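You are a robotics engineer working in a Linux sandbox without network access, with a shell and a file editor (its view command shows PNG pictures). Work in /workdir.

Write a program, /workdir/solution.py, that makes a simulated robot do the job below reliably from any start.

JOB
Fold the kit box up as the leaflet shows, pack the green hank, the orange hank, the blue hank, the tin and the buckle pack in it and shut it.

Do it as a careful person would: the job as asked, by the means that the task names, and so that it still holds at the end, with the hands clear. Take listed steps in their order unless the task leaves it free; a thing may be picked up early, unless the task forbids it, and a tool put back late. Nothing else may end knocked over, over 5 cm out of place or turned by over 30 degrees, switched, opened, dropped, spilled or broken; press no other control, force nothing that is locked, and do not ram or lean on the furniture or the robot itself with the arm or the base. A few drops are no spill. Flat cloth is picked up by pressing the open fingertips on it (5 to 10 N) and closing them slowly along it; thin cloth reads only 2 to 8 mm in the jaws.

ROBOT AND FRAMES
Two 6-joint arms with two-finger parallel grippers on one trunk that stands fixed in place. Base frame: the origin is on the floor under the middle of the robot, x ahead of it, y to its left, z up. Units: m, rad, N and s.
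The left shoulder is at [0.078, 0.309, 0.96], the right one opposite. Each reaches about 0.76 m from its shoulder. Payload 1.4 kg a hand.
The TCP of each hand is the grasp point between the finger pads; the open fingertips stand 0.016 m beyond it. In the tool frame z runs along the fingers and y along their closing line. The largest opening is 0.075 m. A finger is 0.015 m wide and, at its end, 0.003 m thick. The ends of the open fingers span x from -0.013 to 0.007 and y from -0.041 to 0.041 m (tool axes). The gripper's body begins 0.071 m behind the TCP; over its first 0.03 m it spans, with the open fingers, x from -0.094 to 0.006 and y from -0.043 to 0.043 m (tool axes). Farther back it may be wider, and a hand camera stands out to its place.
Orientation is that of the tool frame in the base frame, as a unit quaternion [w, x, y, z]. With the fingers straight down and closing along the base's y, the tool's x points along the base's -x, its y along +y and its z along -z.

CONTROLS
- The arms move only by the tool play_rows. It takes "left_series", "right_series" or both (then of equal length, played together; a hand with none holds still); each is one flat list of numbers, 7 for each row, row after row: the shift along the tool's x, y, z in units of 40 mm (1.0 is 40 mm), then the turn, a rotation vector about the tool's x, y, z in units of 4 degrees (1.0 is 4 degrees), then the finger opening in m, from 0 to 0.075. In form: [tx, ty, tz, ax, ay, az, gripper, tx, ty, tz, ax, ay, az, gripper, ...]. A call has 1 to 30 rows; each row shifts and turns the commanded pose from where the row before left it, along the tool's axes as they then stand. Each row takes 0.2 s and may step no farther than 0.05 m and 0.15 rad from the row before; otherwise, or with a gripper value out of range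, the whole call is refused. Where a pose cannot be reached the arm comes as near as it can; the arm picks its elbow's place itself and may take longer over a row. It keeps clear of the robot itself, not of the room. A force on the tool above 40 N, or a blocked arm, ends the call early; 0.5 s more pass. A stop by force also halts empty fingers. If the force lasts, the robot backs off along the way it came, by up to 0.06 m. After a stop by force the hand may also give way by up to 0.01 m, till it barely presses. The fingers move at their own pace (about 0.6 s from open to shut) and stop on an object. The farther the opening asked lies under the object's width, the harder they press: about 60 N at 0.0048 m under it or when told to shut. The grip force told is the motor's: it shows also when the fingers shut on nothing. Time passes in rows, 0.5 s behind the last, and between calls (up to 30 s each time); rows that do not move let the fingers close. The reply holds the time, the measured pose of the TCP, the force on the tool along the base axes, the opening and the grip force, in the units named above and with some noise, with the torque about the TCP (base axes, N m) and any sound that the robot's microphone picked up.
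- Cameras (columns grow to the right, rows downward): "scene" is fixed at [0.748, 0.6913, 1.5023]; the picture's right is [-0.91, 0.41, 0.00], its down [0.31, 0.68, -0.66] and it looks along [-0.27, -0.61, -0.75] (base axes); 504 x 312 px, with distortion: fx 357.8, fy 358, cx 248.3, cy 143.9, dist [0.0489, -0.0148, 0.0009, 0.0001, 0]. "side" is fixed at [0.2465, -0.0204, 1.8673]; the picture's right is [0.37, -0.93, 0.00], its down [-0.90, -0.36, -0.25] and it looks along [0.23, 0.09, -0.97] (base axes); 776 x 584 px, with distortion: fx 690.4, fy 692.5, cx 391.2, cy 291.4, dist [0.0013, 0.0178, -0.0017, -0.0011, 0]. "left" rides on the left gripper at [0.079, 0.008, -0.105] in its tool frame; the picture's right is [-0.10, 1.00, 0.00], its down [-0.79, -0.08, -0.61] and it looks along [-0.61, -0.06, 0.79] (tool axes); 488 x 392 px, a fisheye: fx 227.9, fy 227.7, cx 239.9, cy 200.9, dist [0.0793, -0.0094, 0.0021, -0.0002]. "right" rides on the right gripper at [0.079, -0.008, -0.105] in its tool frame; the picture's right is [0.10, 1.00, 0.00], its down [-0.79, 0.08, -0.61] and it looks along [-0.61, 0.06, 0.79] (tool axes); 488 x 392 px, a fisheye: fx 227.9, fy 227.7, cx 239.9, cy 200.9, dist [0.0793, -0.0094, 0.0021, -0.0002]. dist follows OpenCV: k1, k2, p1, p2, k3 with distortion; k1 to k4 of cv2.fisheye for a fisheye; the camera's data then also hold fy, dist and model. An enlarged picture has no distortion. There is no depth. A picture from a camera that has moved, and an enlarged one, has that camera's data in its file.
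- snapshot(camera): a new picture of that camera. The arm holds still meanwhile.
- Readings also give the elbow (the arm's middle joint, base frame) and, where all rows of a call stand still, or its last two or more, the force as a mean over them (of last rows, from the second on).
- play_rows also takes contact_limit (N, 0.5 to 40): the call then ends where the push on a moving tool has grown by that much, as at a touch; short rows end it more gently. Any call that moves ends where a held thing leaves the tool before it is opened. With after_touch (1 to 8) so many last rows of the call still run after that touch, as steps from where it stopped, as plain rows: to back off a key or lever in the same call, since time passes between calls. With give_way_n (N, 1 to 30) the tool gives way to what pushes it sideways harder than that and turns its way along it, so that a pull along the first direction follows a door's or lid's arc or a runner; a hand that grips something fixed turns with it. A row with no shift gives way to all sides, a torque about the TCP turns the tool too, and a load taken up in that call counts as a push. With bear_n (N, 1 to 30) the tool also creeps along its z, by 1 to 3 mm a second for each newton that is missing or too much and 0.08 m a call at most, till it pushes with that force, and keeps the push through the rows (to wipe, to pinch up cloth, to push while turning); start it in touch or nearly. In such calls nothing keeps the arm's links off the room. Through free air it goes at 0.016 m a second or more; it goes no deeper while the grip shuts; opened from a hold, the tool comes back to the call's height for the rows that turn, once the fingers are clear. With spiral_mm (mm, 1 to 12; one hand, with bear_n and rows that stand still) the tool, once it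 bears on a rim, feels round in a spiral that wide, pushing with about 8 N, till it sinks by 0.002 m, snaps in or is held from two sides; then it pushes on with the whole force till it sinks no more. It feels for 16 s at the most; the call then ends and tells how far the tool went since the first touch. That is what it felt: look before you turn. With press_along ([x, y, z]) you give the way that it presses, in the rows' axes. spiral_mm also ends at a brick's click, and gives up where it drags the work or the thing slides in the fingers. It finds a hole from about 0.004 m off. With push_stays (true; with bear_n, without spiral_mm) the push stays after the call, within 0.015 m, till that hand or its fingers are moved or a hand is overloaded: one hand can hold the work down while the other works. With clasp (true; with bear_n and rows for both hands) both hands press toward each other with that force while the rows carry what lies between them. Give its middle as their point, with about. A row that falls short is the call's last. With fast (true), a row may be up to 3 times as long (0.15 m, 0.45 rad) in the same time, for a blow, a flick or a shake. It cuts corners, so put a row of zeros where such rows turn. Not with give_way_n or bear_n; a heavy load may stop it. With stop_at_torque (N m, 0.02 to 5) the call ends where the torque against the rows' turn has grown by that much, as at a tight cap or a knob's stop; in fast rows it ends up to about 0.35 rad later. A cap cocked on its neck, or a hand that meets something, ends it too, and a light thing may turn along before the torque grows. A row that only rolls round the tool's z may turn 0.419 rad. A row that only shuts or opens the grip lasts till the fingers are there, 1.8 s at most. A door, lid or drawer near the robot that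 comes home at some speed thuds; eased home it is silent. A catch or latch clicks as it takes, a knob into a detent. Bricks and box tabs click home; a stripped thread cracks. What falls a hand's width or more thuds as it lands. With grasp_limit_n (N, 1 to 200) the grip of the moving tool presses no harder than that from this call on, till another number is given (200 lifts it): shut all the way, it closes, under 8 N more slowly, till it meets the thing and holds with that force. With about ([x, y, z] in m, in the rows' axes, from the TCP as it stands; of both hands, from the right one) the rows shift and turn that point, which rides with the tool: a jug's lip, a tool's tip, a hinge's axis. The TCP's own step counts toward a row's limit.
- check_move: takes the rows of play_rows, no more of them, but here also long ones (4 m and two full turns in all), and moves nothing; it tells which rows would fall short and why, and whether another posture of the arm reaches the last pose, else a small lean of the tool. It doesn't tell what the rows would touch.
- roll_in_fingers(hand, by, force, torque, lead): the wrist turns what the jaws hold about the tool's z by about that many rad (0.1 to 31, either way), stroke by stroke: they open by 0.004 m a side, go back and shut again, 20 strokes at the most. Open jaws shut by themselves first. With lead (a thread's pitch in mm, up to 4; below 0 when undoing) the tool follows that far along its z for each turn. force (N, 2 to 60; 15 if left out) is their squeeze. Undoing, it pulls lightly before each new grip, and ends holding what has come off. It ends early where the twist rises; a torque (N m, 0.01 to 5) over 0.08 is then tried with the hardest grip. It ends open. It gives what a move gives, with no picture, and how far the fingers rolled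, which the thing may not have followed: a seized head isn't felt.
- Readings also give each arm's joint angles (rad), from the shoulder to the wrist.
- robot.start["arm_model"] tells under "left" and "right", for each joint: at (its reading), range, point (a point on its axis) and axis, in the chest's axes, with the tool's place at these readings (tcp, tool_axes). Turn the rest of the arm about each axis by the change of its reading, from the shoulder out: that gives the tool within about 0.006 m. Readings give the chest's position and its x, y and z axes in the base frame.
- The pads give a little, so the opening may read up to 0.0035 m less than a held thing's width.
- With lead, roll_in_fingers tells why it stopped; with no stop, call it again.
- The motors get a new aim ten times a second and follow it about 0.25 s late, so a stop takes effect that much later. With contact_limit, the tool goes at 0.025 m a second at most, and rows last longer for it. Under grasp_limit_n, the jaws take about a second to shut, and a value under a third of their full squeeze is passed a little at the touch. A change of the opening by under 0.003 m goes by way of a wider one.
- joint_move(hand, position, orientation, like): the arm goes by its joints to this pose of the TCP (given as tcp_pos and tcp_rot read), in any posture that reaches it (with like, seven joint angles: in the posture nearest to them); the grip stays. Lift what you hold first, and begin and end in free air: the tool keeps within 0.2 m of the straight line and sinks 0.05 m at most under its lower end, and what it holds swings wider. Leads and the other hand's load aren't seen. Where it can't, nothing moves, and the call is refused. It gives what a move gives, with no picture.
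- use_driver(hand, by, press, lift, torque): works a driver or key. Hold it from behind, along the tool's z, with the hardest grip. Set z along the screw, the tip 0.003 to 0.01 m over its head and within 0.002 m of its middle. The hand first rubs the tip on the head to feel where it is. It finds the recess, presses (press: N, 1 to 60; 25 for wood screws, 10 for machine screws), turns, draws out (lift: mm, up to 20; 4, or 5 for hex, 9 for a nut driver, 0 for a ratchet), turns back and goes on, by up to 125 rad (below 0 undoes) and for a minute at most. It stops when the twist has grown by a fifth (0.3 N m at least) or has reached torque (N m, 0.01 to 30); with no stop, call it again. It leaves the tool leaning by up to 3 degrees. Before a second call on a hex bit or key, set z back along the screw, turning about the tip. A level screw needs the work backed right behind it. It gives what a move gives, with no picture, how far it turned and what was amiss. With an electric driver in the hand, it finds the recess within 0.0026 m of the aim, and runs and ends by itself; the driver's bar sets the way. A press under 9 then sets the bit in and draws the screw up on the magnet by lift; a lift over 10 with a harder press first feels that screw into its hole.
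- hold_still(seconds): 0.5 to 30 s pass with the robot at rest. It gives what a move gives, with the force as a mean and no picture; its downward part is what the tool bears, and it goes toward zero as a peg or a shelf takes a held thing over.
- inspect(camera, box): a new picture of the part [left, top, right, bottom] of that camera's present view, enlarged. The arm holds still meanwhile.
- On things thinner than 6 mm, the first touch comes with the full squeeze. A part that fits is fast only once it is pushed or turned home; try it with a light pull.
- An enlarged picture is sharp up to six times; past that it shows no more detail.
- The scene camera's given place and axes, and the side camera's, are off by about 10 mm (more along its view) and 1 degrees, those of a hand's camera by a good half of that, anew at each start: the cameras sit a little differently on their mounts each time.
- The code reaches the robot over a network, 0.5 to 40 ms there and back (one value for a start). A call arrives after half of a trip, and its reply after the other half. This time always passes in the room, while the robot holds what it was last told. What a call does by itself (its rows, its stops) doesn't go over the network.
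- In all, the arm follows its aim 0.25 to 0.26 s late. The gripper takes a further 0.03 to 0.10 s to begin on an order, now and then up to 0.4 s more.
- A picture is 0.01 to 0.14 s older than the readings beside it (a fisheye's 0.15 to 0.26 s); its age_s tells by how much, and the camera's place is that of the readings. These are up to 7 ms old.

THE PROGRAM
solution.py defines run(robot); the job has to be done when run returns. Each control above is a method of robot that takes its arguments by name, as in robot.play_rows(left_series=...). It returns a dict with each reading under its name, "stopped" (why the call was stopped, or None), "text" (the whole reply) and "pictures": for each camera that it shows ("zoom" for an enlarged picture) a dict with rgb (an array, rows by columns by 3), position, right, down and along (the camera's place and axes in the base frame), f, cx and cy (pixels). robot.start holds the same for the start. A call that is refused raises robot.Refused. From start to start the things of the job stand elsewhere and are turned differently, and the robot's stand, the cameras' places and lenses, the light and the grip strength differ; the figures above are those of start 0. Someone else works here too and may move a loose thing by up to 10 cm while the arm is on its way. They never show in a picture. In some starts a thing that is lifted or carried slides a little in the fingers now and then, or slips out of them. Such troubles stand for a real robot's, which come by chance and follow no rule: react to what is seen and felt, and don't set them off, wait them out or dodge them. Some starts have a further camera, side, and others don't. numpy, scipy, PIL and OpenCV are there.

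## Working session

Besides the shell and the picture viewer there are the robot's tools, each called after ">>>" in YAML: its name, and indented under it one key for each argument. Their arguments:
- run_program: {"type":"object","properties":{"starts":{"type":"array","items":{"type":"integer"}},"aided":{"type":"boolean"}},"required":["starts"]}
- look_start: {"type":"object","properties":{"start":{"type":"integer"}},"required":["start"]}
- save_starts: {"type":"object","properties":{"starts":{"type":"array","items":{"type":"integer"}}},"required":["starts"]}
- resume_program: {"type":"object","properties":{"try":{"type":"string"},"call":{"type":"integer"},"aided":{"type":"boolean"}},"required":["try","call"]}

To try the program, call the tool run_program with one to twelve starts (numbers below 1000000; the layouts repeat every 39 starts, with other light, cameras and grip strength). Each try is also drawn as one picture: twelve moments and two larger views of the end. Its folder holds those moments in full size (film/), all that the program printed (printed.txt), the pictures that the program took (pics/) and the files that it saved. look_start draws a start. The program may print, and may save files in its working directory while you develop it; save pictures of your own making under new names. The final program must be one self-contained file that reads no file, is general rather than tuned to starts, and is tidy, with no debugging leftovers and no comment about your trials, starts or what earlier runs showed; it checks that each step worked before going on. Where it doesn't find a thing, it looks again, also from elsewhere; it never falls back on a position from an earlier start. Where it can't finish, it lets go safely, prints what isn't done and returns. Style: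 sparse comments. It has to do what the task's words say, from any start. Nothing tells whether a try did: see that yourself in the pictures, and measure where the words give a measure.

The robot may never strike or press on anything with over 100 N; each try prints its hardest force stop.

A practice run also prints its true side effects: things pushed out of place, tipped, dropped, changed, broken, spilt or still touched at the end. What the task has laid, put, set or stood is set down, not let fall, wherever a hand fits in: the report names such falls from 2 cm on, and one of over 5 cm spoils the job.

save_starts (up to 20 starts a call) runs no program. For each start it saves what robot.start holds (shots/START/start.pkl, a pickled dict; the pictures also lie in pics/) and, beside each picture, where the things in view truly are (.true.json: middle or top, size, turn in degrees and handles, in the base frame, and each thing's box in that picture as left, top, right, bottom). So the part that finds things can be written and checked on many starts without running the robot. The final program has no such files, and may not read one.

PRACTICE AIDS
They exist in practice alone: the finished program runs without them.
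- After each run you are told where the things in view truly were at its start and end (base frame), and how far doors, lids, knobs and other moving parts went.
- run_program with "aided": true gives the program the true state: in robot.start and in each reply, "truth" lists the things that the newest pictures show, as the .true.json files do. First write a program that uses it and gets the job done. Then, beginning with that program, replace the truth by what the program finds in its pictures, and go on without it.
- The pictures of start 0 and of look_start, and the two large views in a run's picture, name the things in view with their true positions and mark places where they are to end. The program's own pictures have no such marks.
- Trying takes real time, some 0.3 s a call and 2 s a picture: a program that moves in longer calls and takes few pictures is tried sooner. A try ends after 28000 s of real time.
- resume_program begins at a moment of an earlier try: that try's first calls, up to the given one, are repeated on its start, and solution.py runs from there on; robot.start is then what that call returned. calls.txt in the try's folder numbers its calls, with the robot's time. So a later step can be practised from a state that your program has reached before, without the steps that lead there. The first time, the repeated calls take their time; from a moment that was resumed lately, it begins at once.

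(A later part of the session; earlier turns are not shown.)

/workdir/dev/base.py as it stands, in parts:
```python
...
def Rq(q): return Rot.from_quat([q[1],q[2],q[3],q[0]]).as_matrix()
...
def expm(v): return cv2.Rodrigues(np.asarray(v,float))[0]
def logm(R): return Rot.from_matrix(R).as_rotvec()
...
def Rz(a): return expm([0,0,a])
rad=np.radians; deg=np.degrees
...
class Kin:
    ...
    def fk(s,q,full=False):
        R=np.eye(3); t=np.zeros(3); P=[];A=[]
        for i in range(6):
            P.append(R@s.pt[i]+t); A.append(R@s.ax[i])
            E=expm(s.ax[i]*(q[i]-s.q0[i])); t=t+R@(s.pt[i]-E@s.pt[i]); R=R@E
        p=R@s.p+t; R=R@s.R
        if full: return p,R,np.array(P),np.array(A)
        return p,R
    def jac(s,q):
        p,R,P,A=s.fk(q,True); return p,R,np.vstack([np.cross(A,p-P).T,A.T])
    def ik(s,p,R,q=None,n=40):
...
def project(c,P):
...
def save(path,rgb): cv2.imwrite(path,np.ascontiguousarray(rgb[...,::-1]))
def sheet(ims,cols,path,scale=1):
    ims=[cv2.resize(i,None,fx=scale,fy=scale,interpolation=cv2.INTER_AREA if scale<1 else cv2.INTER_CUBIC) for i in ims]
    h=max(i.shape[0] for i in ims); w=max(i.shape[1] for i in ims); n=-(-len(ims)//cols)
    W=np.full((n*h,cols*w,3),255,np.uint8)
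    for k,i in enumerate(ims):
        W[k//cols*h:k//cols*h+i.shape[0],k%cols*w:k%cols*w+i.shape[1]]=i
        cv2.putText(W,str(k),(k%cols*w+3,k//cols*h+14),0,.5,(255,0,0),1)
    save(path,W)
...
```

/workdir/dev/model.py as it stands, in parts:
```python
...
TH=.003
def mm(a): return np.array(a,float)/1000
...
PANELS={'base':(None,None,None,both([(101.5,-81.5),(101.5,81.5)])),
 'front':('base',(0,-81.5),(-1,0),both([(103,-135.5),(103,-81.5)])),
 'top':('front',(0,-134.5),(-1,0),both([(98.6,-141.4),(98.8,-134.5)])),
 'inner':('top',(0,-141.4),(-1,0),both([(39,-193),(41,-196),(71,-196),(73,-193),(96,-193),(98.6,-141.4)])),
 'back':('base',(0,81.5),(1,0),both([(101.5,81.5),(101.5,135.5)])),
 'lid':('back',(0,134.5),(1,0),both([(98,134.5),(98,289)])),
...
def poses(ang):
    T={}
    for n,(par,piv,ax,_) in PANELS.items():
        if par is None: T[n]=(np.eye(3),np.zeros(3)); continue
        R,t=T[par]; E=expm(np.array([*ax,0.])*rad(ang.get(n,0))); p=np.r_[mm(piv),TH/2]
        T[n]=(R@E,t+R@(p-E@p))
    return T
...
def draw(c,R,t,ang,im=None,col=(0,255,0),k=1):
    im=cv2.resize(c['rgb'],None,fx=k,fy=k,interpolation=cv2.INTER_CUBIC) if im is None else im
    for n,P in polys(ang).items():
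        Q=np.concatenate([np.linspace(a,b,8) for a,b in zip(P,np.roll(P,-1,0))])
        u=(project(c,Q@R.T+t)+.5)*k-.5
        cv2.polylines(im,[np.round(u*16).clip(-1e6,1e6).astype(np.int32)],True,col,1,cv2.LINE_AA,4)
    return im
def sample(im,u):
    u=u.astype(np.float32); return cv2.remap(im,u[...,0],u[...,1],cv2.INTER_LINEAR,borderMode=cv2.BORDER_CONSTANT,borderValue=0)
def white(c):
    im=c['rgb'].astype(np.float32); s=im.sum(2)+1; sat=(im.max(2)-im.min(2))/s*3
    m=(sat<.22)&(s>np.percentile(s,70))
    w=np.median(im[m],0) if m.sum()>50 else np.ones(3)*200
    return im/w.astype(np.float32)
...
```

View /workdir/pics/a.png

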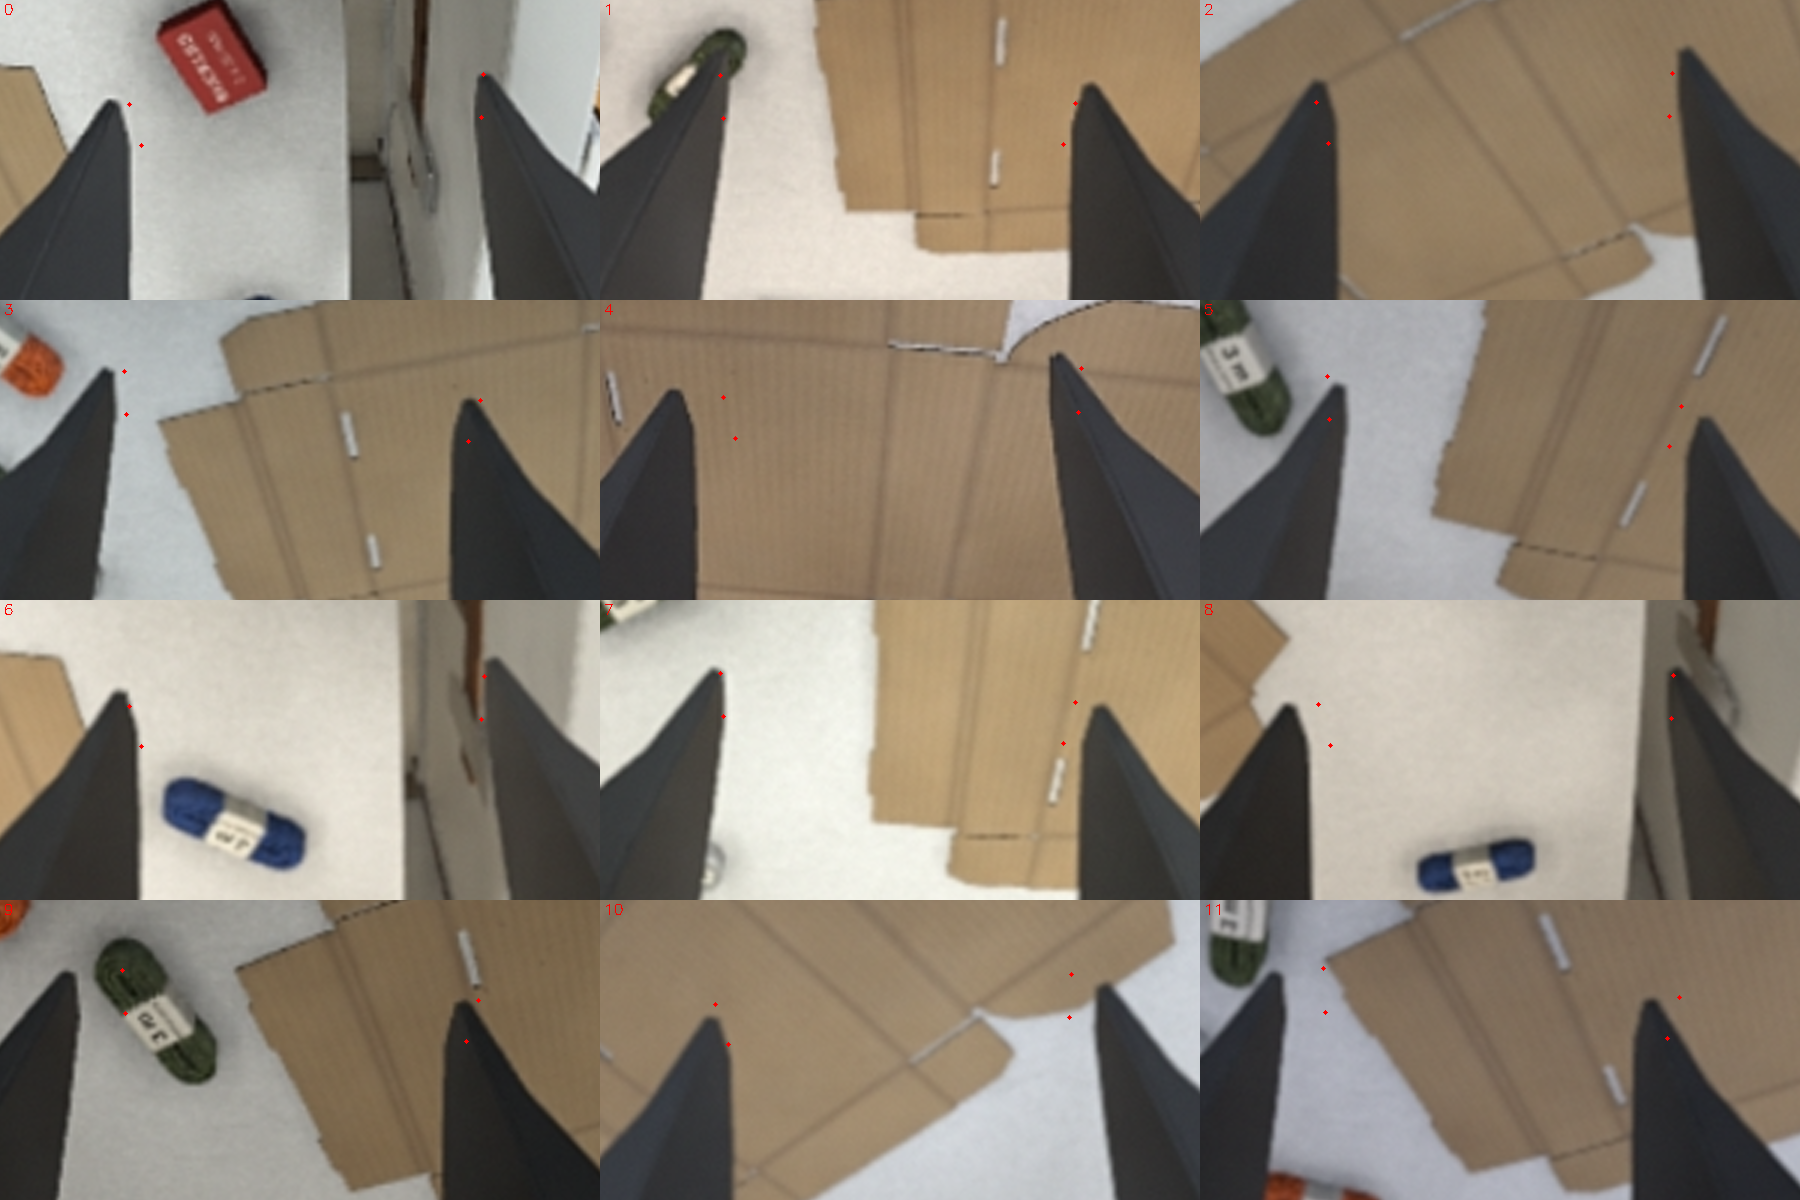

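```bash
cd /workdir; cat > /tmp/e.py <<'EOF'
import sys; sys.path.insert(0,'dev')
from model import *
st,data=pickle.load(open('runs/006_start0/data.pkl','rb'))
K={h:Kin(st['arm_model'][h]) for h in('left','right')}
D=[];T=[]
for h,r,c,p,Rc in data:
    q=np.array(r[h+'_joint angles'])[J]; Jm=K[h].jac(q)[2]
    e=np.r_[p-r[h+'_tcp_pos'],logm(Rc@Rq(r[h+'_tcp_rot']).T)]
    D.append(np.linalg.solve(Jm,e)); T.append(-Jm.T@np.r_[r[h+'_contact_force'],r[h+'_torque']])
D=np.array(D);T=np.array(T)
for j in range(6):
    a=np.polyfit(D[:,j],T[:,j],1); print(j,a,'corr',np.corrcoef(D[:,j],T[:,j])[0,1].round(2),'dq sd',D[:,j].std().round(4),'mean',D[:,j].mean().round(4),'max',abs(D[:,j]).max().round(4),'tau max',abs(T[:,j]).max().round(2))
def apex(c,u):
    g=c['rgb'].astype(np.float32).max(2); best=None
    x0,y0=int(u[0]),int(u[1]); w=g[y0-30:y0+45,x0-30:x0+31]; w=cv2.resize(w,None,fx=4,fy=4,interpolation=cv2.INTER_CUBIC)
    dark=np.percentile(w[-60:],20); th=(dark+np.percentile(w[:120],30))/2
    m=(w<th).astype(np.uint8); n,l=cv2.connectedComponents(m); k=np.bincount(l[-8:][l[-8:]>0]).argmax()
    ys,xs=np.nonzero(l==k); top=ys.min(); x=xs[ys<top+8].mean()
    return np.array([(x+.5)/4-.5+x0-30,(top)/4-.5+y0-30])
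A={}
for s in range(39):
    st=pickle.load(open(f'/workdir/shots/{s}/start.pkl','rb'))
    for h in('left','right'):
        c=st['pictures'][h]; p=np.array(st[h+'_tcp_pos']); R=Rq(st[h+'_tcp_rot'])
        U=project(c,np.array([[.005,-.039,.016],[.005,.039,.016]])@R.T+p)
        A.setdefault(h,[]).append(np.r_[apex(c,U[0])-U[0],apex(c,U[1])-U[1],R.T@(c['position']-p)*1e3,c['f'],c['cx']])
for h,v in A.items():
    v=np.array(v); ok=(abs(v[:,1]-v[:,3])<4)&(abs(v[:,0]-v[:,2])<12)&(abs(v[:,:4])<25).all(1); print(h,ok.sum(),v[ok].mean(0),v[ok].std(0),(v[ok,0]-v[ok,2]).std(),(v[ok,1]-v[ok,3]).std())
EOF
python3 /tmp/e.py
```

```text
0 [25.9646 -0.0724] corr 0.38 dq sd 0.0036 mean -0.0004 max 0.0064 tau max 0.64
1 [-4.0269 -0.0609] corr -0.09 dq sd 0.0111 mean -0.0001 max 0.0184 tau max 0.94
2 [76.648   0.0161] corr 0.6 dq sd 0.0075 mean 0.0006 max 0.0126 tau max 1.8
3 [16.9868  0.035 ] corr 0.12 dq sd 0.0051 mean -0.0004 max 0.0117 tau max 1.83
4 [-2.0382  0.0204] corr -0.16 dq sd 0.0059 mean -0.0001 max 0.0096 tau max 0.17
5 [ 9.0835 -0.0138] corr 0.48 dq sd 0.006 mean -0.0001 max 0.0099 tau max 0.37
left 37 [  -1.275    -0.5454    0.4109   -0.8435   79.1375    8.099  -104.1786  227.9     239.9   ] [6.3963 5.5885 6.4356 5.8817 1.089  0.8844 0.4109 0.     0.    ] 5.029481065252095 1.0358545148384326
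right 35 [  -0.9301   -1.3991   -0.1782   -1.1733   79.0139   -7.913  -104.6684  227.9     239.9   ] [6.6148 4.6281 6.7689 4.2419 0.588  0.5808 0.1465 0.     0.    ] 4.58951939104847 0.9567112560440055
```

```bash
cd /workdir
cat > dev/core.py <<'EOF'
from model import *
TABLE=.74; TIP=.016; OPEN=.075
HANDS=('left','right')
HINGES=[n for n in PANELS if n!='base']
NA=22
def skew(v): return np.array([[0,-v[2],v[1]],[v[2],0,-v[0]],[-v[1],v[0],0]])
def inside(poly,p,tol=0):
    a=poly; b=np.roll(poly,-1,0); d=b-a; d=d/np.linalg.norm(d,axis=1)[:,None]
    s=np.sign(np.sum(a[:,0]*b[:,1]-a[:,1]*b[:,0]))
    return (s*(d[:,0]*(p[:,None,1]-a[:,1])-d[:,1]*(p[:,None,0]-a[:,0]))>-tol).all(1)
HULL={n:cv2.convexHull(np.array(v[3],np.float32))[:,0].astype(float)/1000 for n,v in PANELS.items()}
def rims(step=.006):
    out={}
    for n,(par,piv,ax,poly) in PANELS.items():
        A=mm(poly); B=np.roll(A,-1,0); s=np.sign(np.sum(A[:,0]*B[:,1]-A[:,1]*B[:,0])); rows=[]
        for a,b in zip(A,B):
            L=np.linalg.norm(b-a)
            if L<.008: continue
            k=max(1,int(L/step)); d=(b-a)/L
            rows+=[[*(a+(b-a)*(.5+(t-.5)*(1-.004/L))),s*d[1],-s*d[0]] for t in (np.arange(k)+.5)/k]
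        if rows: out[n]=np.array(rows)
    return out
RIMS=rims()
def cast(T,eye,X):
    """Nearest panel on the rays from eye through X, and its distance as a share of the way to X."""
    best=np.full(len(X),np.inf); who=np.full(len(X),-1)
    for i,(n,(R,t)) in enumerate(T.items()):
        e=R.T@(eye-t); D=(X-eye)@R
        for z in(0,TH):
            s=(z-e[2])/(D[:,2]+1e-12); hit=(s>0)&(s<best)&inside(HULL[n],e[:2]+s[:,None]*D[:,:2])
            best[hit]=s[hit]; who[hit]=i
    return who,best
class World:
    """Kalman filter over both arms' errors, the box's place and its creases."""
    def __init__(s,start):
        s.kin={h:Kin(start['arm_model'][h]) for h in HANDS}
        arm=[.01,.012,.012,.04,.04,.04]+list(rad([.08,.1,.4,.7]))+[.0015]*3+[.008,.014,.004]+[.004,.004,.006]+[.011]*3
        s.P=np.diag(np.square(arm*2+[1,1,3]+[1e-3]*len(HINGES))); s.x=np.zeros(len(s.P))
        s.box=slice(2*NA,None)
    def err(s,h,x=None): k=HANDS.index(h)*NA; return (s.x if x is None else x)[k:k+NA]
    def tool(s,h,q,e=None,jac=False):
        K=s.kin[h]; e=s.err(h) if e is None else e
        p,R,P,A=K.fk(q,True)
        c=np.array([(P[1]+P[2])/2,(P[2]+P[3])/2,P[4],P[5],p+R@[-.04,0,-.09]]); m=np.array([1.4,1,.45,.4,.7])*9.81
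        tau=np.array([A[j]@np.cross(m[j-1:]@(c[j-1:]-P[j]),[0,0,-1]) for j in(1,2,3,4)])
        d=e[:6].copy(); d[1:5]+=e[6:10]*tau
        p,R,Jm=K.jac(q+d); E=expm(e[13:16]); p=P[0]+E@(p-P[0])+e[10:13]; R=E@R
        if not jac: return p,R
        return p,R,np.hstack([Jm,Jm[:,1:5]*tau,np.block([[np.eye(3),-skew(p-P[0])],[np.zeros((3,3)),np.eye(3)]])])
    def joints(s,h,p,R,q,n=40):
        K=s.kin[h]; q=np.array(q,float)
        for _ in range(n):
            a,B,Jm=s.tool(h,q,jac=True); Jm=Jm[:,:6].copy(); e=np.r_[p-a,.2*logm(R@B.T)]
            if np.linalg.norm(e)<1e-4: break
            Jm[3:]*=.2; d=Jm.T@np.linalg.solve(Jm@Jm.T+1e-4*np.eye(6),e)
            q=np.clip(q+d*min(1,.5/np.abs(d).max()),K.lim[:,0]+.02,K.lim[:,1]-.02)
        return q,np.linalg.norm(e)
    def camera(s,v,x=None):
        """The picture's camera at its true place, and how that place moves with the arm's errors."""
        h=v['hand']; e=s.err(h,x); p,R,Jm=s.tool(h,v['q'],e[:],True)
        pos=p+R@(v['mount']+e[16:19]); A=R@expm(e[19:22])@v['axes']
        H=np.zeros((6,len(s.x))); k=HANDS.index(h)*NA
        Jm[:3]-=skew(pos-p)@Jm[3:]; H[:,k:k+16]=Jm; H[:3,k+16:k+19]=R; H[3:,k+19:k+22]=R
        return {**v,'position':pos,'right':A[:,0],'down':A[:,1],'along':A[:,2]},H
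    def frame(s,b=None):
        b=s.x[s.box] if b is None else b
        return Rz(b[2]),np.array([b[0],b[1],TABLE])
    def angles(s,b=None):
        b=s.x[s.box] if b is None else b
        return dict(zip(HINGES,deg(b[3:])))
    def panels(s,b=None):
        R,t=s.frame(b); return {n:(R@A,R@a+t) for n,(A,a) in poses(s.angles(b)).items()}
    def loosen(s,shift=0,turn=0,**creases):
        k=2*NA; s.P[[k,k+1,k+2],[k,k+1,k+2]]+=np.square([shift,shift,rad(turn)])
        for n,(a,sd) in creases.items():
            i=k+3+HINGES.index(n); s.x[i]=rad(a); s.P[i]=0; s.P[:,i]=0; s.P[i,i]=rad(sd)**2
    def tips(s,v,U):
        h=v['hand']; k=HANDS.index(h)*NA+16; X=np.array([[.0057,-.0395,TIP],[.0057,.0395,TIP]])
        def f(e):
            A=expm(e[3:])@v['axes']
            return project({**v,'position':v['mount']+e[:3],'right':A[:,0],'down':A[:,1],'along':A[:,2]},X).ravel()
        x0=s.x.copy()
        for _ in range(3):
            e=s.x[k:k+6]; H=np.zeros((4,len(s.x))); H[:,k:k+6]=np.array([(f(e+d)-f(e))/1e-5 for d in np.eye(6)*1e-5]).T
            G=s.P@H.T@np.linalg.inv(H@s.P@H.T+np.eye(4)*.4**2); s.x=x0+G@(U.ravel()-f(e)+H@(s.x-x0))
        s.P-=G@H@s.P
    def edges(s,c,b):
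        """Card edges that stand against the background in this view."""
        T=s.panels(b); eye=c['position']; X=[];D=[];O=[];own=[]
        for i,(n,(R,t)) in enumerate(T.items()):
            if n not in RIMS: continue
            r=RIMS[n]; e=R.T@(eye-t); z=np.where((((e[:2]-r[:,:2])*r[:,2:]).sum(1)>0)==(e[2]>TH/2),0,TH)
            X.append(np.c_[r[:,:2],z]@R.T+t); D.append(np.c_[-r[:,3],r[:,2],0*z]@R.T)
            O.append(np.c_[r[:,2:],(z-TH/2)/TH]@R.T); own+=[i]*len(z)
        X,D,O=map(np.vstack,(X,D,O)); own=np.array(own); ray=X-eye; dist=np.linalg.norm(ray,axis=1)[:,None]
        N=np.cross(D,ray); N/=np.linalg.norm(N,axis=1)[:,None]+1e-12; N*=np.sign((N*O).sum(1))[:,None]
        free=(cast(T,eye,X+N*dist*.003)[0]<0)&(cast(T,eye,X+N*dist*.022)[0]<0)
        u=project(c,X); H,W=c['rgb'].shape[:2]
        ok=free&(u[:,0]>4)&(u[:,0]<W-5)&(u[:,1]>4)&(u[:,1]<H-5)&(ray@c['along']>.2*dist[:,0])
        return X[ok],D[ok],N[ok],own[ok]
    def motion(s,X,own,b):
        """How points on the panels move with the box's place and creases."""
        T=s.panels(b); M=np.zeros((len(X),3,len(b))); M[:,0,0]=M[:,1,1]=1; M[:,:,2]=np.cross([0,0,1],X-T['base'][1])
        for i,n in enumerate(PANELS):
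            m=own==i
            while n!='base' and m.any():
                par,piv,ax,_=PANELS[n]; R,t=T[par]
                M[m,:,3+HINGES.index(n)]=np.cross(R@[*ax,0],X[m]-R@np.r_[mm(piv),TH/2]-t); n=par
        return M
    def fit(s,v,widths=(20,10,5,3,2),keep=True):
        im=white(v); br=im[...,0]-im[...,2]; lum=im.mean(2); nb=len(s.x)-2*NA
        c0,Hc=s.camera(v); H=np.vstack([Hc,np.eye(len(s.x))[s.box]]); b0=s.x[s.box].copy()
        S=H@s.P@H.T+np.diag(np.square([.0006]*3+[.0025]*3+[1e-5]*nb)); Si=np.linalg.inv(S); d=np.zeros(6+nb)
        for w in widths:
            E=expm(d[3:6]); c={**c0,'position':c0['position']+d[:3],**{k:E@c0[k] for k in('right','down','along')}}; b=b0+d[6:]
            X,D,N,own=s.edges(c,b)
            if len(X)<10: return 0,0,c
            u=project(c,X); G=np.stack([(project(c,X+e)-u)/1e-4 for e in np.eye(3)*1e-4],2)
            tn=np.einsum('nij,nj->ni',G,D); tn/=np.linalg.norm(tn,axis=1)[:,None]+1e-9; n=np.c_[tn[:,1],-tn[:,0]]
            g=np.einsum('ni,nij->nj',n,G); sg=np.sign((g*N).sum(1))[:,None]; n*=sg; g*=sg
            Jm=np.c_[-g,-np.cross(X-c['position'],g),np.einsum('nj,njk->nk',g,s.motion(X,own,b))]
            o=np.arange(-w-4,w+4.01,.5); U=u[:,None]+o[None,:,None]*n[:,None]
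            B=cv2.GaussianBlur(sample(br,U),(9,1),1.6); L=sample(lum,U)
            gr=(B[:,:-4]-B[:,4:])[:,6:-6]; gr=gr*((L[:,15:-1]>.45)&(B[:,1:-15]>.1)&(B[:,15:-1]<.6*B[:,1:-15]))+1e-6
            k=(gr*(1-.3*(o[8:-8]/w)**2)).argmax(1); i=np.arange(len(u)); k1=k.clip(1,gr.shape[1]-2)
            a0,a1,a2=gr[i,k1-1],gr[i,k1],gr[i,k1+1]; off=o[k1+8]+.5*np.clip(.5*(a0-a2)/(a0-2*a1+a2-1e-9),-1,1)
            ok=(a1>.04)&(k==k1); step=np.zeros(len(d))
            for _ in range(4):
                r=off-Jm@step; W=ok/(1+(r/(w*.3))**2)/(.5*w)**2
                info=Jm.T@(Jm*W[:,None]); step=np.linalg.solve(info+Si,Jm.T@(W*off)-Si@d)
            d+=step
        good=int((ok&(abs(r)<1)).sum())
        if keep and good>25:
            G=s.P@H.T@Si; s.x=s.x+G@d; s.P=s.P-G@(S-np.linalg.inv(info+Si))@G.T; s.P=(s.P+s.P.T)/2
        return good,len(X),c
def apexes(v):
    X=np.array([[.0057,-.0395,TIP],[.0057,.0395,TIP]]); A=v['axes']
    U=project({**v,'position':v['mount'],'right':A[:,0],'down':A[:,1],'along':A[:,2]},X); out=[]
    g=v['rgb'].astype(np.float32).max(2)
    for u in U:
        x0,y0=int(u[0]),int(u[1]); w=cv2.resize(g[y0-30:y0+45,x0-30:x0+31],None,fx=4,fy=4,interpolation=cv2.INTER_CUBIC)
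        th=(np.percentile(w[-60:],20)+np.percentile(w[:120],30))/2
        n,l=cv2.connectedComponents((w<th).astype(np.uint8)); low=l[-8:][l[-8:]>0]
        if not len(low): return None
        ys,xs=np.nonzero(l==np.bincount(low).argmax()); top=ys.min()
        if top<8 or np.ptp(xs[ys<top+16])>48: return None
        out.append([(xs[ys<top+8].mean()+.5)/4+x0-30.5,top/4+y0-30.5])
    out=np.array(out); d=out-U
    return out if abs(d[0,1]-d[1,1])<4.5 and abs(d[0,0]-d[1,0])<18 else None
class Rig:
    def __init__(s,robot):
        s.robot=robot; s.w=World(robot.start); s.q={}; s.r=None; s.note(robot.start)
        s.cmd={h:s.q[h].copy() for h in HANDS}; s.grip={h:min(OPEN,robot.start[h+'_width']) for h in HANDS}
    def note(s,r):
        s.r=r
        for h in HANDS: s.q[h]=s.w.kin[h].ik(np.array(r[h+'_tcp_pos']),Rq(r[h+'_tcp_rot']),np.array(r[h+'_joint angles'])[J])[0]
        return r
    def pose(s,h): return s.w.tool(h,s.q[h])
    def aim(s,h): return s.w.tool(h,s.cmd[h])
    def force(s,h): return np.array(s.r[h+'_contact_force'])
    def view(s,h,c=None):
        c=s.robot.snapshot(camera=h)['pictures'][h] if c is None else c
        p,R=s.w.kin[h].fk(s.q[h]); A=np.c_[c['right'],c['down'],c['along']]
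        return {**c,'hand':h,'q':s.q[h].copy(),'mount':R.T@(c['position']-p),'axes':R.T@A}
    def play(s,paths,**kw):
        n=max(len(v) for v in paths.values()); paths={h:list(v)+[v[-1]]*(n-len(v)) for h,v in paths.items()}
        for k in range(0,n,30):
            args={}
            for h,v in paths.items():
                p,R=s.w.kin[h].fk(s.cmd[h]); rows=[]
                for q,w in v[k:k+30]:
                    a,B=s.w.kin[h].fk(q); rows+=[*(R.T@(a-p)/.04),*(logm(R.T@B)/rad(4)),float(np.clip(w,0,OPEN))]; p,R=a,B
                args[h+'_series']=[round(float(x),5) for x in rows]
            r=s.note(s.robot.play_rows(**args,**kw))
            for h,v in paths.items(): s.cmd[h],s.grip[h]=v[min(k+30,n)-1]
            if r['stopped']:
                for h in paths: s.cmd[h]=s.q[h].copy()
                return r['stopped']
    def line(s,h,pts,speed=.15,spin=.6):
        """Rows along straight pieces through pts, each (TCP, axes, opening[, speed])."""
        q=s.cmd[h]; p,R=s.aim(h); w=s.grip[h]; out=[]
        for a,B,g,*v in pts:
            g=w if g is None else g; v=v[0] if v else speed; rv=logm(B@R.T)
            n=int(np.ceil(max(np.linalg.norm(a-p)/v/.2,np.linalg.norm(rv)/spin/.2,abs(g-w)/.03,.01)))
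            for t in np.arange(1,n+1)/n:
                q,e=s.w.joints(h,p+(a-p)*t,expm(rv*t)@R,q); out.append((q,w+(g-w)*t))
                if e>.003: raise ValueError(f'out of reach {h} {p+(a-p)*t} {e:.4f} {q}')
            p,R,w=a,B,g
        return out
    def swing(s,h,q1,w=None,q0=None):
        q0=s.cmd[h] if q0 is None else q0; K=s.w.kin[h]; w=s.grip[h] if w is None else w
        for n in range(1,80):
            Q=[q0+(q1-q0)*t for t in np.arange(n+1)/n]; F=[K.fk(q) for q in Q]
            if all(np.linalg.norm(a[0]-b[0])<.048 and np.linalg.norm(logm(a[1].T@b[1]))<.145 for a,b in zip(F,F[1:])): break
        return [(q,w) for q in Q[1:]]
EOF
cat > dev/exp.py <<'EOF'
from core import *
LOG=open('log.txt','a') if 'runs' in os.getcwd() else None
def log(*a): print(*a,file=LOG,flush=True)
DOWN=frame([0,0,-1],[0,1,0])
def show(g,v,name,k=1):
    c=g.w.camera(v)[0]; save(name,draw(c,*g.w.frame(),g.w.angles(),k=k))
def calib(g,b):
    w=g.w; w.x[2*NA:2*NA+3]=b; w.P[2*NA:2*NA+3,2*NA:2*NA+3]=np.diag([.01,.01,.03])**2
    R0,t0=w.frame()
    for k,(p,yaw,pitch,roll) in enumerate([([.36,.2,.95],.6,0,0),([.46,.17,.86],0,.5,.3),([.42,.16,.84],1.3,.1,-.3)]):
        paths={}
        for h,sg in zip(HANDS,(1,-1)):
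            R=Rz(-sg*yaw)@expm([sg*roll,-pitch,0])@DOWN; q,e=w.joints(h,np.array(p)*[1,sg,1]+[0,.03,0],R,g.cmd[h]); paths[h]=g.swing(h,q,OPEN)
        log(g.play(paths))
        for h in HANDS:
            v=g.view(h); U=apexes(v)
            if U is not None: w.tips(v,U)
            log('cal',h,U is not None,w.fit(v,(30,20,10,5,3,2))[:2],w.x[w.box][:3])
    for h in HANDS: log(h,deg(w.err(h)[:6]),w.err(h)[16:19])
def keep(g,name):
    pickle.dump((g.w.x,g.w.P,g.cmd,g.grip,g.w.kin),open(name,'wb'))
def restore(robot,name):
    if 'arm_model' not in robot.start: robot.start['arm_model']=pickle.load(open('/workdir/shots/0/start.pkl','rb'))['arm_model']
    g=Rig(robot); g.w.x,g.w.P,g.cmd,g.grip,g.w.kin=pickle.load(open(name,'rb')); return g
def state(g,tag,hs=HANDS):
    R0,t0=g.w.frame()
    for h in hs:
        p,R=g.pose(h); a,B=g.aim(h)
        log(tag,h,'t',g.r['t'],'tip',(R0.T@(p+R[:,2]*TIP-t0)*1e3).round(1),'aim',(R0.T@(a+B[:,2]*TIP-t0)*1e3).round(1),'F',(R0.T@g.force(h)).round(1),'w',g.r[h+'_width'],g.r['stopped'],[l for l in g.r['text'].split('\n') if 'sound' in l or 'hear' in l or 'short' in l])
    if 'truth' in g.r: log('    ',{t['name'][8:]:t['now'] for t in g.r['truth'] if 'now' in t and t['name'].startswith('kit')},[(t['centre'],t['yaw']) for t in g.r['truth'] if t['name']=='kit box'])
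def at(g,tip,z,y,w=None,off=(0,0),v=None):
    """pose from box-frame tip place (mm), finger direction and closing line"""
    R0,t0=g.w.frame(); R=R0@frame(z,y); p=R0@mm(tip)+t0-R@[off[0],off[1],TIP]
    return (p,R,w) if v is None else (p,R,w,v)
def goto(g,d):
    paths={}
    for h,(p,R,w) in d.items():
        q,e=g.w.joints(h,p,R,g.cmd[h]); log('goto',h,round(e,4),q); paths[h]=g.swing(h,q,w)
    return g.play(paths)
EOF
cat > solution.py <<'EOF'
import sys; sys.path.insert(0,'/workdir/dev')
from exp import *
def run(robot):
    g=Rig(robot); calib(g,[.477,-.028,rad(5)]); keep(g,'cal.pkl')
    side=robot.start['pictures']['side']; scene=robot.start['pictures']['scene']
    zl,yl=[0.2,-.6,-1],[1,0,0]
    zr,yr=[0,.5,-1],[-1,0,0]
    goto(g,{'left':at(g,[0,110,50],zl,yl,0),'right':at(g,[-170,-20,50],zr,yr,0)}); state(g,'above')
    g.play({'left':g.line('left',[at(g,[0,110,3],zl,yl,0)],.05),'right':g.line('right',[at(g,[-166,-20,0],zr,yr,0)],.05)}); state(g,'touch')
    g.play({'left':g.line('left',[at(g,[0,110,-7],zl,yl,0)],.05),'right':g.line('right',[at(g,[-166,-20,-4],zr,yr,0)],.05)}); state(g,'press')
    g.view('right')
    g.play({'right':g.line('right',[at(g,[-150,-20,-2],zr,yr,0)],.02)}); g.view('right'); state(g,'edge')
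    for a in (10,20,35,50,70,90,110,125):
        r=50 if a<40 else 46
        P=[-101.5-r*np.cos(rad(a)),-20,r*np.sin(rad(a))-(0 if a<40 else 4)]
        g.play({'right':g.line('right',[at(g,P,zr,yr,0)],.03)}); g.view('right'); state(g,'arc%d'%a,['right'])
    g.play({'right':g.line('right',[at(g,[-130,-20,45],zr,yr,0),at(g,[-150,-60,100],zr,yr,0)],.05)}); g.view('right'); state(g,'off')
    for k in range(3):
        g.note(robot.hold_still(seconds=4)); g.view('right'); state(g,'wait',['right'])
    g.view('left')
EOF
```

```text
(no output)
```

>>> run_program:
  starts: [0]
  aided: true

```text
start 0: the program ran to its end; ended at 38 s after 40 calls; force stops 0; side effects: kit back is still touched; picture: runs/007_start0/film.png
truly, at the start (base frame, m): kit box middle [0.477, -0.028, 0.741], turned 5.0 degrees; green hank middle [0.458, -0.31, 0.75], turned 135.0 degrees; kit box inside top [0.477, -0.026, 0.743], turned 5.0 degrees; orange hank middle [0.44, -0.417, 0.75], turned 129.0 degrees; blue hank middle [0.595, 0.379, 0.75], turned 136.0 degrees; tin middle [0.575, -0.369, 0.749], turned -84.0 degrees; buckle pack middle [0.365, 0.397, 0.749], turned -157.0 degrees; cord end fuser plug middle [0.38, 0.553, 0.83], turned 180.0 degrees; charging pad plug middle [0.1, 0.553, 0.83], turned 180.0 degrees; kit box left front ear middle [0.359, -0.146, 0.741], turned to -0.0 degrees (shut 90.0, open 0.0); cord end fuser cord middle [0.379, 0.641, 0.76]; kit box lid flap middle [0.451, 0.281, 0.741], turned to 0.0 degrees (shut 90.0, open 0.0); kit box left side middle [0.349, -0.039, 0.741], turned to 0.0 degrees (shut 90.0, open 0.0); kit box left lid wing middle [0.342, 0.176, 0.741], turned to 0.0 degrees (shut 90.0, open 0.0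); kit box wall top middle [0.489, -0.166, 0.741], turned to -0.0 degrees (shut 90.0, open 0.0); kit box front wall middle [0.486, -0.136, 0.741], turned to -0.0 degrees (shut 90.0, open 0.0)
truly, at the end (base frame, m): kit box middle [0.477, -0.028, 0.741], turned 5.0 degrees; green hank middle [0.458, -0.31, 0.75], turned 135.0 degrees; kit box inside top [0.477, -0.027, 0.743], turned 5.0 degrees; orange hank middle [0.44, -0.417, 0.75], turned 129.0 degrees; blue hank middle [0.595, 0.379, 0.75], turned 136.0 degrees; tin middle [0.575, -0.369, 0.749], turned -84.0 degrees; buckle pack middle [0.365, 0.397, 0.749], turned -157.0 degrees; kit box back wall middle [0.468, 0.08, 0.741], turned to 0.0 degrees (shut 90.0, open 0.0); kit box lid middle [0.459, 0.182, 0.741], turned to 0.0 degrees (shut 90.0, open 0.0); kit box left front ear middle [0.359, -0.146, 0.742], turned to -0.0 degrees (shut 90.0, open 0.0); kit box right back ear middle [0.596, 0.09, 0.742], turned to 0.0 degrees (shut 90.0, open 0.0); kit box left side middle [0.35, -0.039, 0.741], turned to 0.0 degrees (shut 90.0, open 0.0); kit box left back ear middle [0.341, 0.068, 0.742], turned to 0.0 degrees (shut 90.0, open 0.0); kit box right lid wing middle [0.576, 0.196, 0.741], turned to 0.0 degrees (shut 90.0, open 0.0); kit box left lid wing middle [0.342, 0.175, 0.741], turned to 0.0 degrees (shut 90.0, open 0.0); kit box right side middle [0.605, -0.017, 0.741], turned to 0.0 degrees (shut 90.0, open 0.0)
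truly, parts that move: kit box left front ear turns from 90 (shut) to 0 (open) degrees: -0 at the start, -0 to -0 on the way, -0 at the end; kit box lid flap turns from 90 (shut) to 0 (open) degrees: 0 at the start, 0 to 0 on the way, 0 at the end; kit box left side turns from 90 (shut) to 0 (open) degrees: 0 at the start, 0 to 0 on the way, 0 at the end; kit box left lid wing turns from 90 (shut) to 0 (open) degrees: 0 at the start, 0 to 0 on the way, 0 at the end; kit box wall top turns from 90 (shut) to 0 (open) degrees: -0 at the start, -0 to -0 on the way, -0 at the end; kit box front wall turns from 90 (shut) to 0 (open) degrees: -0 at the start, -0 to -0 on the way, -0 at the end; kit box lid turns from 90 (shut) to 0 (open) degrees: 0 at the start, 0 to 0 on the way, 0 at the end; kit box inner wall turns from 90 (shut) to 0 (open) degrees: -0 at the start, -0 to -0 on the way, -0 at the end
```

```bash
cd /workdir; cat > dev/last.py <<'EOF'
import sys,glob,os; sys.path.insert(0,'/workdir/dev')
from base import *
d=sorted(glob.glob('/workdir/runs/*'))[-1]; print(d)
if os.path.exists(d+'/log.txt'): print(open(d+'/log.txt').read()[-9000:])
a=sys.argv[1:]; f=[x for x in sorted(glob.glob(d+'/pics/*.png')) if '/000_' not in x]
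if a: f=eval('f[%s]'%a[0])
sheet([cv2.imread(x)[...,::-1] for x in f],int(a[1]) if len(a)>1 else 4,'/workdir/pics/a.png',float(a[2]) if len(a)>2 else 1)
EOF
python3 dev/last.py 6: 5 .8
```

```text
/workdir/runs/007_start0
None
cal left True (200, 251) [ 0.4768 -0.0375  0.0748]
cal right True (170, 231) [ 0.4871 -0.0312  0.11  ]
None
cal left True (70, 121) [ 0.4839 -0.0298  0.1242]
cal right True (91, 96) [ 0.4846 -0.0287  0.1108]
None
cal left True (66, 231) [ 0.4831 -0.0274  0.1103]
cal right True (120, 226) [ 0.4856 -0.0251  0.1157]
left [-1.0412  0.2409 -0.8659  1.1638  1.3537  2.7006] [ 0.0038 -0.0007  0.0018]
right [ 0.4661 -0.3723  0.133  -3.2219  1.2219  3.1027] [-0.0019 -0.0014 -0.002 ]
goto left 0.0 [ 0.4372  0.593   1.8249  0.2442  1.1779 -0.9538]
goto right 0.0 [ 0.6224  0.3875  2.1225  0.4533  1.1399 -1.0581]
above left t 8.6 tip [  2.3 113.8  44.6] aim [ -0. 110.  50.] F [ 8.1 -3.5 -2.2] w 0.0 None []
above right t 8.6 tip [-171.   -25.7   48. ] aim [-170.  -20.   50.] F [ 3.8  0.7 -1.4] w 0.0001 None []
     {'back wall': -0.0, 'left side': 0.0, 'left front ear': -0.0, 'lid': 0.0, 'right back ear': 0.0, 'left back ear': 0.0, 'right lid wing': 0.0, 'left lid wing': 0.0, 'right side': 0.0} [([0.477, -0.028, 0.741], 5.0)]
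touch left t 10.3 tip [  4.8 109.9  10.2] aim [ -0. 110.   3.] F [ 0.4 -0.1  1.8] w 0.0 None []
touch right t 10.3 tip [-163.3  -20.4    3.9] aim [-166.   -20.1    0. ] F [ 0.5 -0.4  4.5] w 0.0001 None []
     {'back wall': -0.0, 'left side': 0.0, 'left front ear': -0.0, 'lid': 0.0, 'right back ear': 0.0, 'left back ear': 0.0, 'right lid wing': 0.0, 'left lid wing': 0.0, 'right side': 0.0} [([0.477, -0.028, 0.741], 5.0)]
press left t 11.0 tip [  5.2 109.6   2.7] aim [ -0. 110.  -7.] F [-0.9  0.3  2.4] w 0.0 None []
press right t 11.0 tip [-163.1  -20.5    3.9] aim [-166.  -20.   -4.] F [-1.5 -1.2  6. ] w 0.0001 None []
     {'back wall': -0.0, 'left side': 0.0, 'left front ear': -0.0, 'lid': 0.0, 'right back ear': 0.0, 'left back ear': 0.0, 'right lid wing': 0.0, 'left lid wing': 0.0, 'right side': 0.0} [([0.477, -0.028, 0.741], 5.0)]
edge left t 12.5 tip [  5.  109.7   2.6] aim [ -0. 110.  -7.] F [0.7 1.6 3.2] w 0.0 None []
edge right t 12.5 tip [-161.7  -21.5    3.9] aim [-150.  -20.   -2.] F [-6.6 -2.5  4.8] w 0.0001 None []
     {'back wall': -0.0, 'left side': 0.0, 'left front ear': -0.0, 'lid': 0.0, 'right back ear': 0.0, 'left back ear': 0.0, 'right lid wing': 0.0, 'left lid wing': 0.0, 'right side': 0.0} [([0.477, -0.028, 0.741], 5.0)]
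arc10 right t 13.5 tip [-158.3  -20.8    5.4] aim [-150.8  -20.     8.7] F [-1.3  0.3 -1.6] w 0.0001 None []
     {'back wall': 0.0, 'left side': 0.0, 'left front ear': -0.0, 'lid': 0.0, 'right back ear': 0.0, 'left back ear': 0.0, 'right lid wing': 0.0, 'left lid wing': 0.0, 'right side': 0.0} [([0.477, -0.028, 0.741], 5.0)]
arc20 right t 14.4 tip [-155.7  -19.9   11.4] aim [-148.6  -20.    17.1] F [-1.3  0.2 -2.8] w 0.0001 None []
     {'back wall': 0.0, 'left side': 0.0, 'left front ear': -0.0, 'lid': 0.0, 'right back ear': 0.0, 'left back ear': 0.0, 'right lid wing': 0.0, 'left lid wing': 0.0, 'right side': 0.0} [([0.477, -0.028, 0.741], 5.0)]
arc35 right t 15.5 tip [-148.3  -20.5   22.4] aim [-142.5  -20.    28.7] F [ 0.3  0.3 -2.2] w 0.0001 None []
     {'back wall': 0.0, 'left side': 0.0, 'left front ear': -0.0, 'lid': 0.0, 'right back ear': 0.0, 'left back ear': 0.0, 'right lid wing': 0.0, 'left lid wing': 0.0, 'right side': 0.0} [([0.477, -0.028, 0.741], 5.0)]
arc50 right t 16.4 tip [-130.6  -17.9   33.6] aim [-131.1  -20.1   31.3] F [-3.9 -0.4  0.9] w 0.0001 None []
     {'back wall': 0.0, 'left side': 0.0, 'left front ear': -0.0, 'lid': 0.0, 'right back ear': 0.0, 'left back ear': 0.0, 'right lid wing': 0.0, 'left lid wing': 0.0, 'front wall': -0.0} [([0.477, -0.028, 0.741], 5.0)]
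arc70 right t 17.6 tip [-117.6  -18.5   39.9] aim [-117.2  -20.    39.2] F [-2.8  0.   0.3] w 0.0001 None []
     {'back wall': 0.0, 'left side': 0.0, 'left front ear': -0.0, 'lid': 0.0, 'right back ear': 0.0, 'left back ear': 0.0, 'front wall': -0.0, 'right lid wing': 0.0, 'left lid wing': 0.0} [([0.477, -0.028, 0.741], 5.0)]
arc90 right t 18.7 tip [-103.   -20.3   43.4] aim [-101.6  -20.    42. ] F [-5.9 -0.5  0.9] w 0.0001 None []
     {'back wall': 0.0, 'left side': 0.0, 'left front ear': -0.0, 'lid': 0.0, 'right back ear': 0.0, 'left back ear': 0.0, 'front wall': -0.0, 'right lid wing': 0.0, 'left lid wing': 0.0} [([0.477, -0.028, 0.741], 5.0)]
arc110 right t 19.8 tip [-86.5 -20.2  42. ] aim [-85.8 -20.   39.2] F [-5.1 -0.9  1.1] w 0.0001 None []
     {'back wall': 0.0, 'left side': 0.0, 'left front ear': -0.0, 'lid': 0.0, 'right back ear': 0.0, 'front wall': -0.0, 'left back ear': 0.0, 'wall top': -0.0, 'right lid wing': 0.0} [([0.477, -0.028, 0.741], 5.0)]
arc125 right t 20.9 tip [-75.7 -20.6  36.9] aim [-75.1 -20.   33.7] F [-4.8 -0.9  1.7] w 0.0001 None []
     {'back wall': 0.0, 'left side': 0.0, 'lid': 0.0, 'left front ear': -0.0, 'front wall': -0.0, 'right back ear': 0.0, 'left back ear': 0.0, 'wall top': -0.0, 'right lid wing': 0.0} [([0.477, -0.028, 0.741], 5.0)]
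off left t 24.3 tip [  5.  109.6   2.3] aim [ -0. 110.  -7.] F [0.1 0.2 3.7] w 0.0 None []
off right t 24.3 tip [-147.   -58.7   98.1] aim [-150.  -60.  100.] F [ 5.2  2.4 -0.8] w 0.0001 None []
     {'back wall': 0.0, 'lid': 0.0, 'left front ear': -0.0, 'right back ear': 0.0, 'left side': 0.0, 'left back ear': 0.0, 'right lid wing': 0.0, 'left lid wing': 0.0, 'right side': 0.0} [([0.477, -0.028, 0.741], 5.0)]
wait right t 28.8 tip [-147.2  -58.9   98. ] aim [-150.  -60.  100.] F [ 2.4  1.1 -0.2] w 0.0001 None []
     {'back wall': 0.0, 'lid': 0.0, 'left front ear': -0.0, 'right back ear': 0.0, 'left side': 0.0, 'left back ear': 0.0, 'right lid wing': 0.0, 'left lid wing': 0.0, 'right side': 0.0} [([0.477, -0.028, 0.741], 5.0)]
wait right t 33.3 tip [-147.3  -59.1   98. ] aim [-150.  -60.  100.] F [3.  1.9 0.4] w 0.0001 None []
     {'back wall': 0.0, 'lid': 0.0, 'left front ear': -0.0, 'right back ear': 0.0, 'left side': 0.0, 'left back ear': 0.0, 'right lid wing': 0.0, 'left lid wing': 0.0, 'right side': 0.0} [([0.477, -0.028, 0.741], 5.0)]
wait right t 37.8 tip [-147.3  -59.1   97.9] aim [-150.  -60.  100.] F [ 2.6  0.8 -1.7] w 0.0001 None []
     {'back wall': 0.0, 'lid': 0.0, 'left front ear': -0.0, 'right back ear': 0.0, 'left side': 0.0, 'left back ear': 0.0, 'right lid wing': 0.0, 'left lid wing': 0.0, 'right side': 0.0} [([0.477, -0.028, 0.741], 5.0)]
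```

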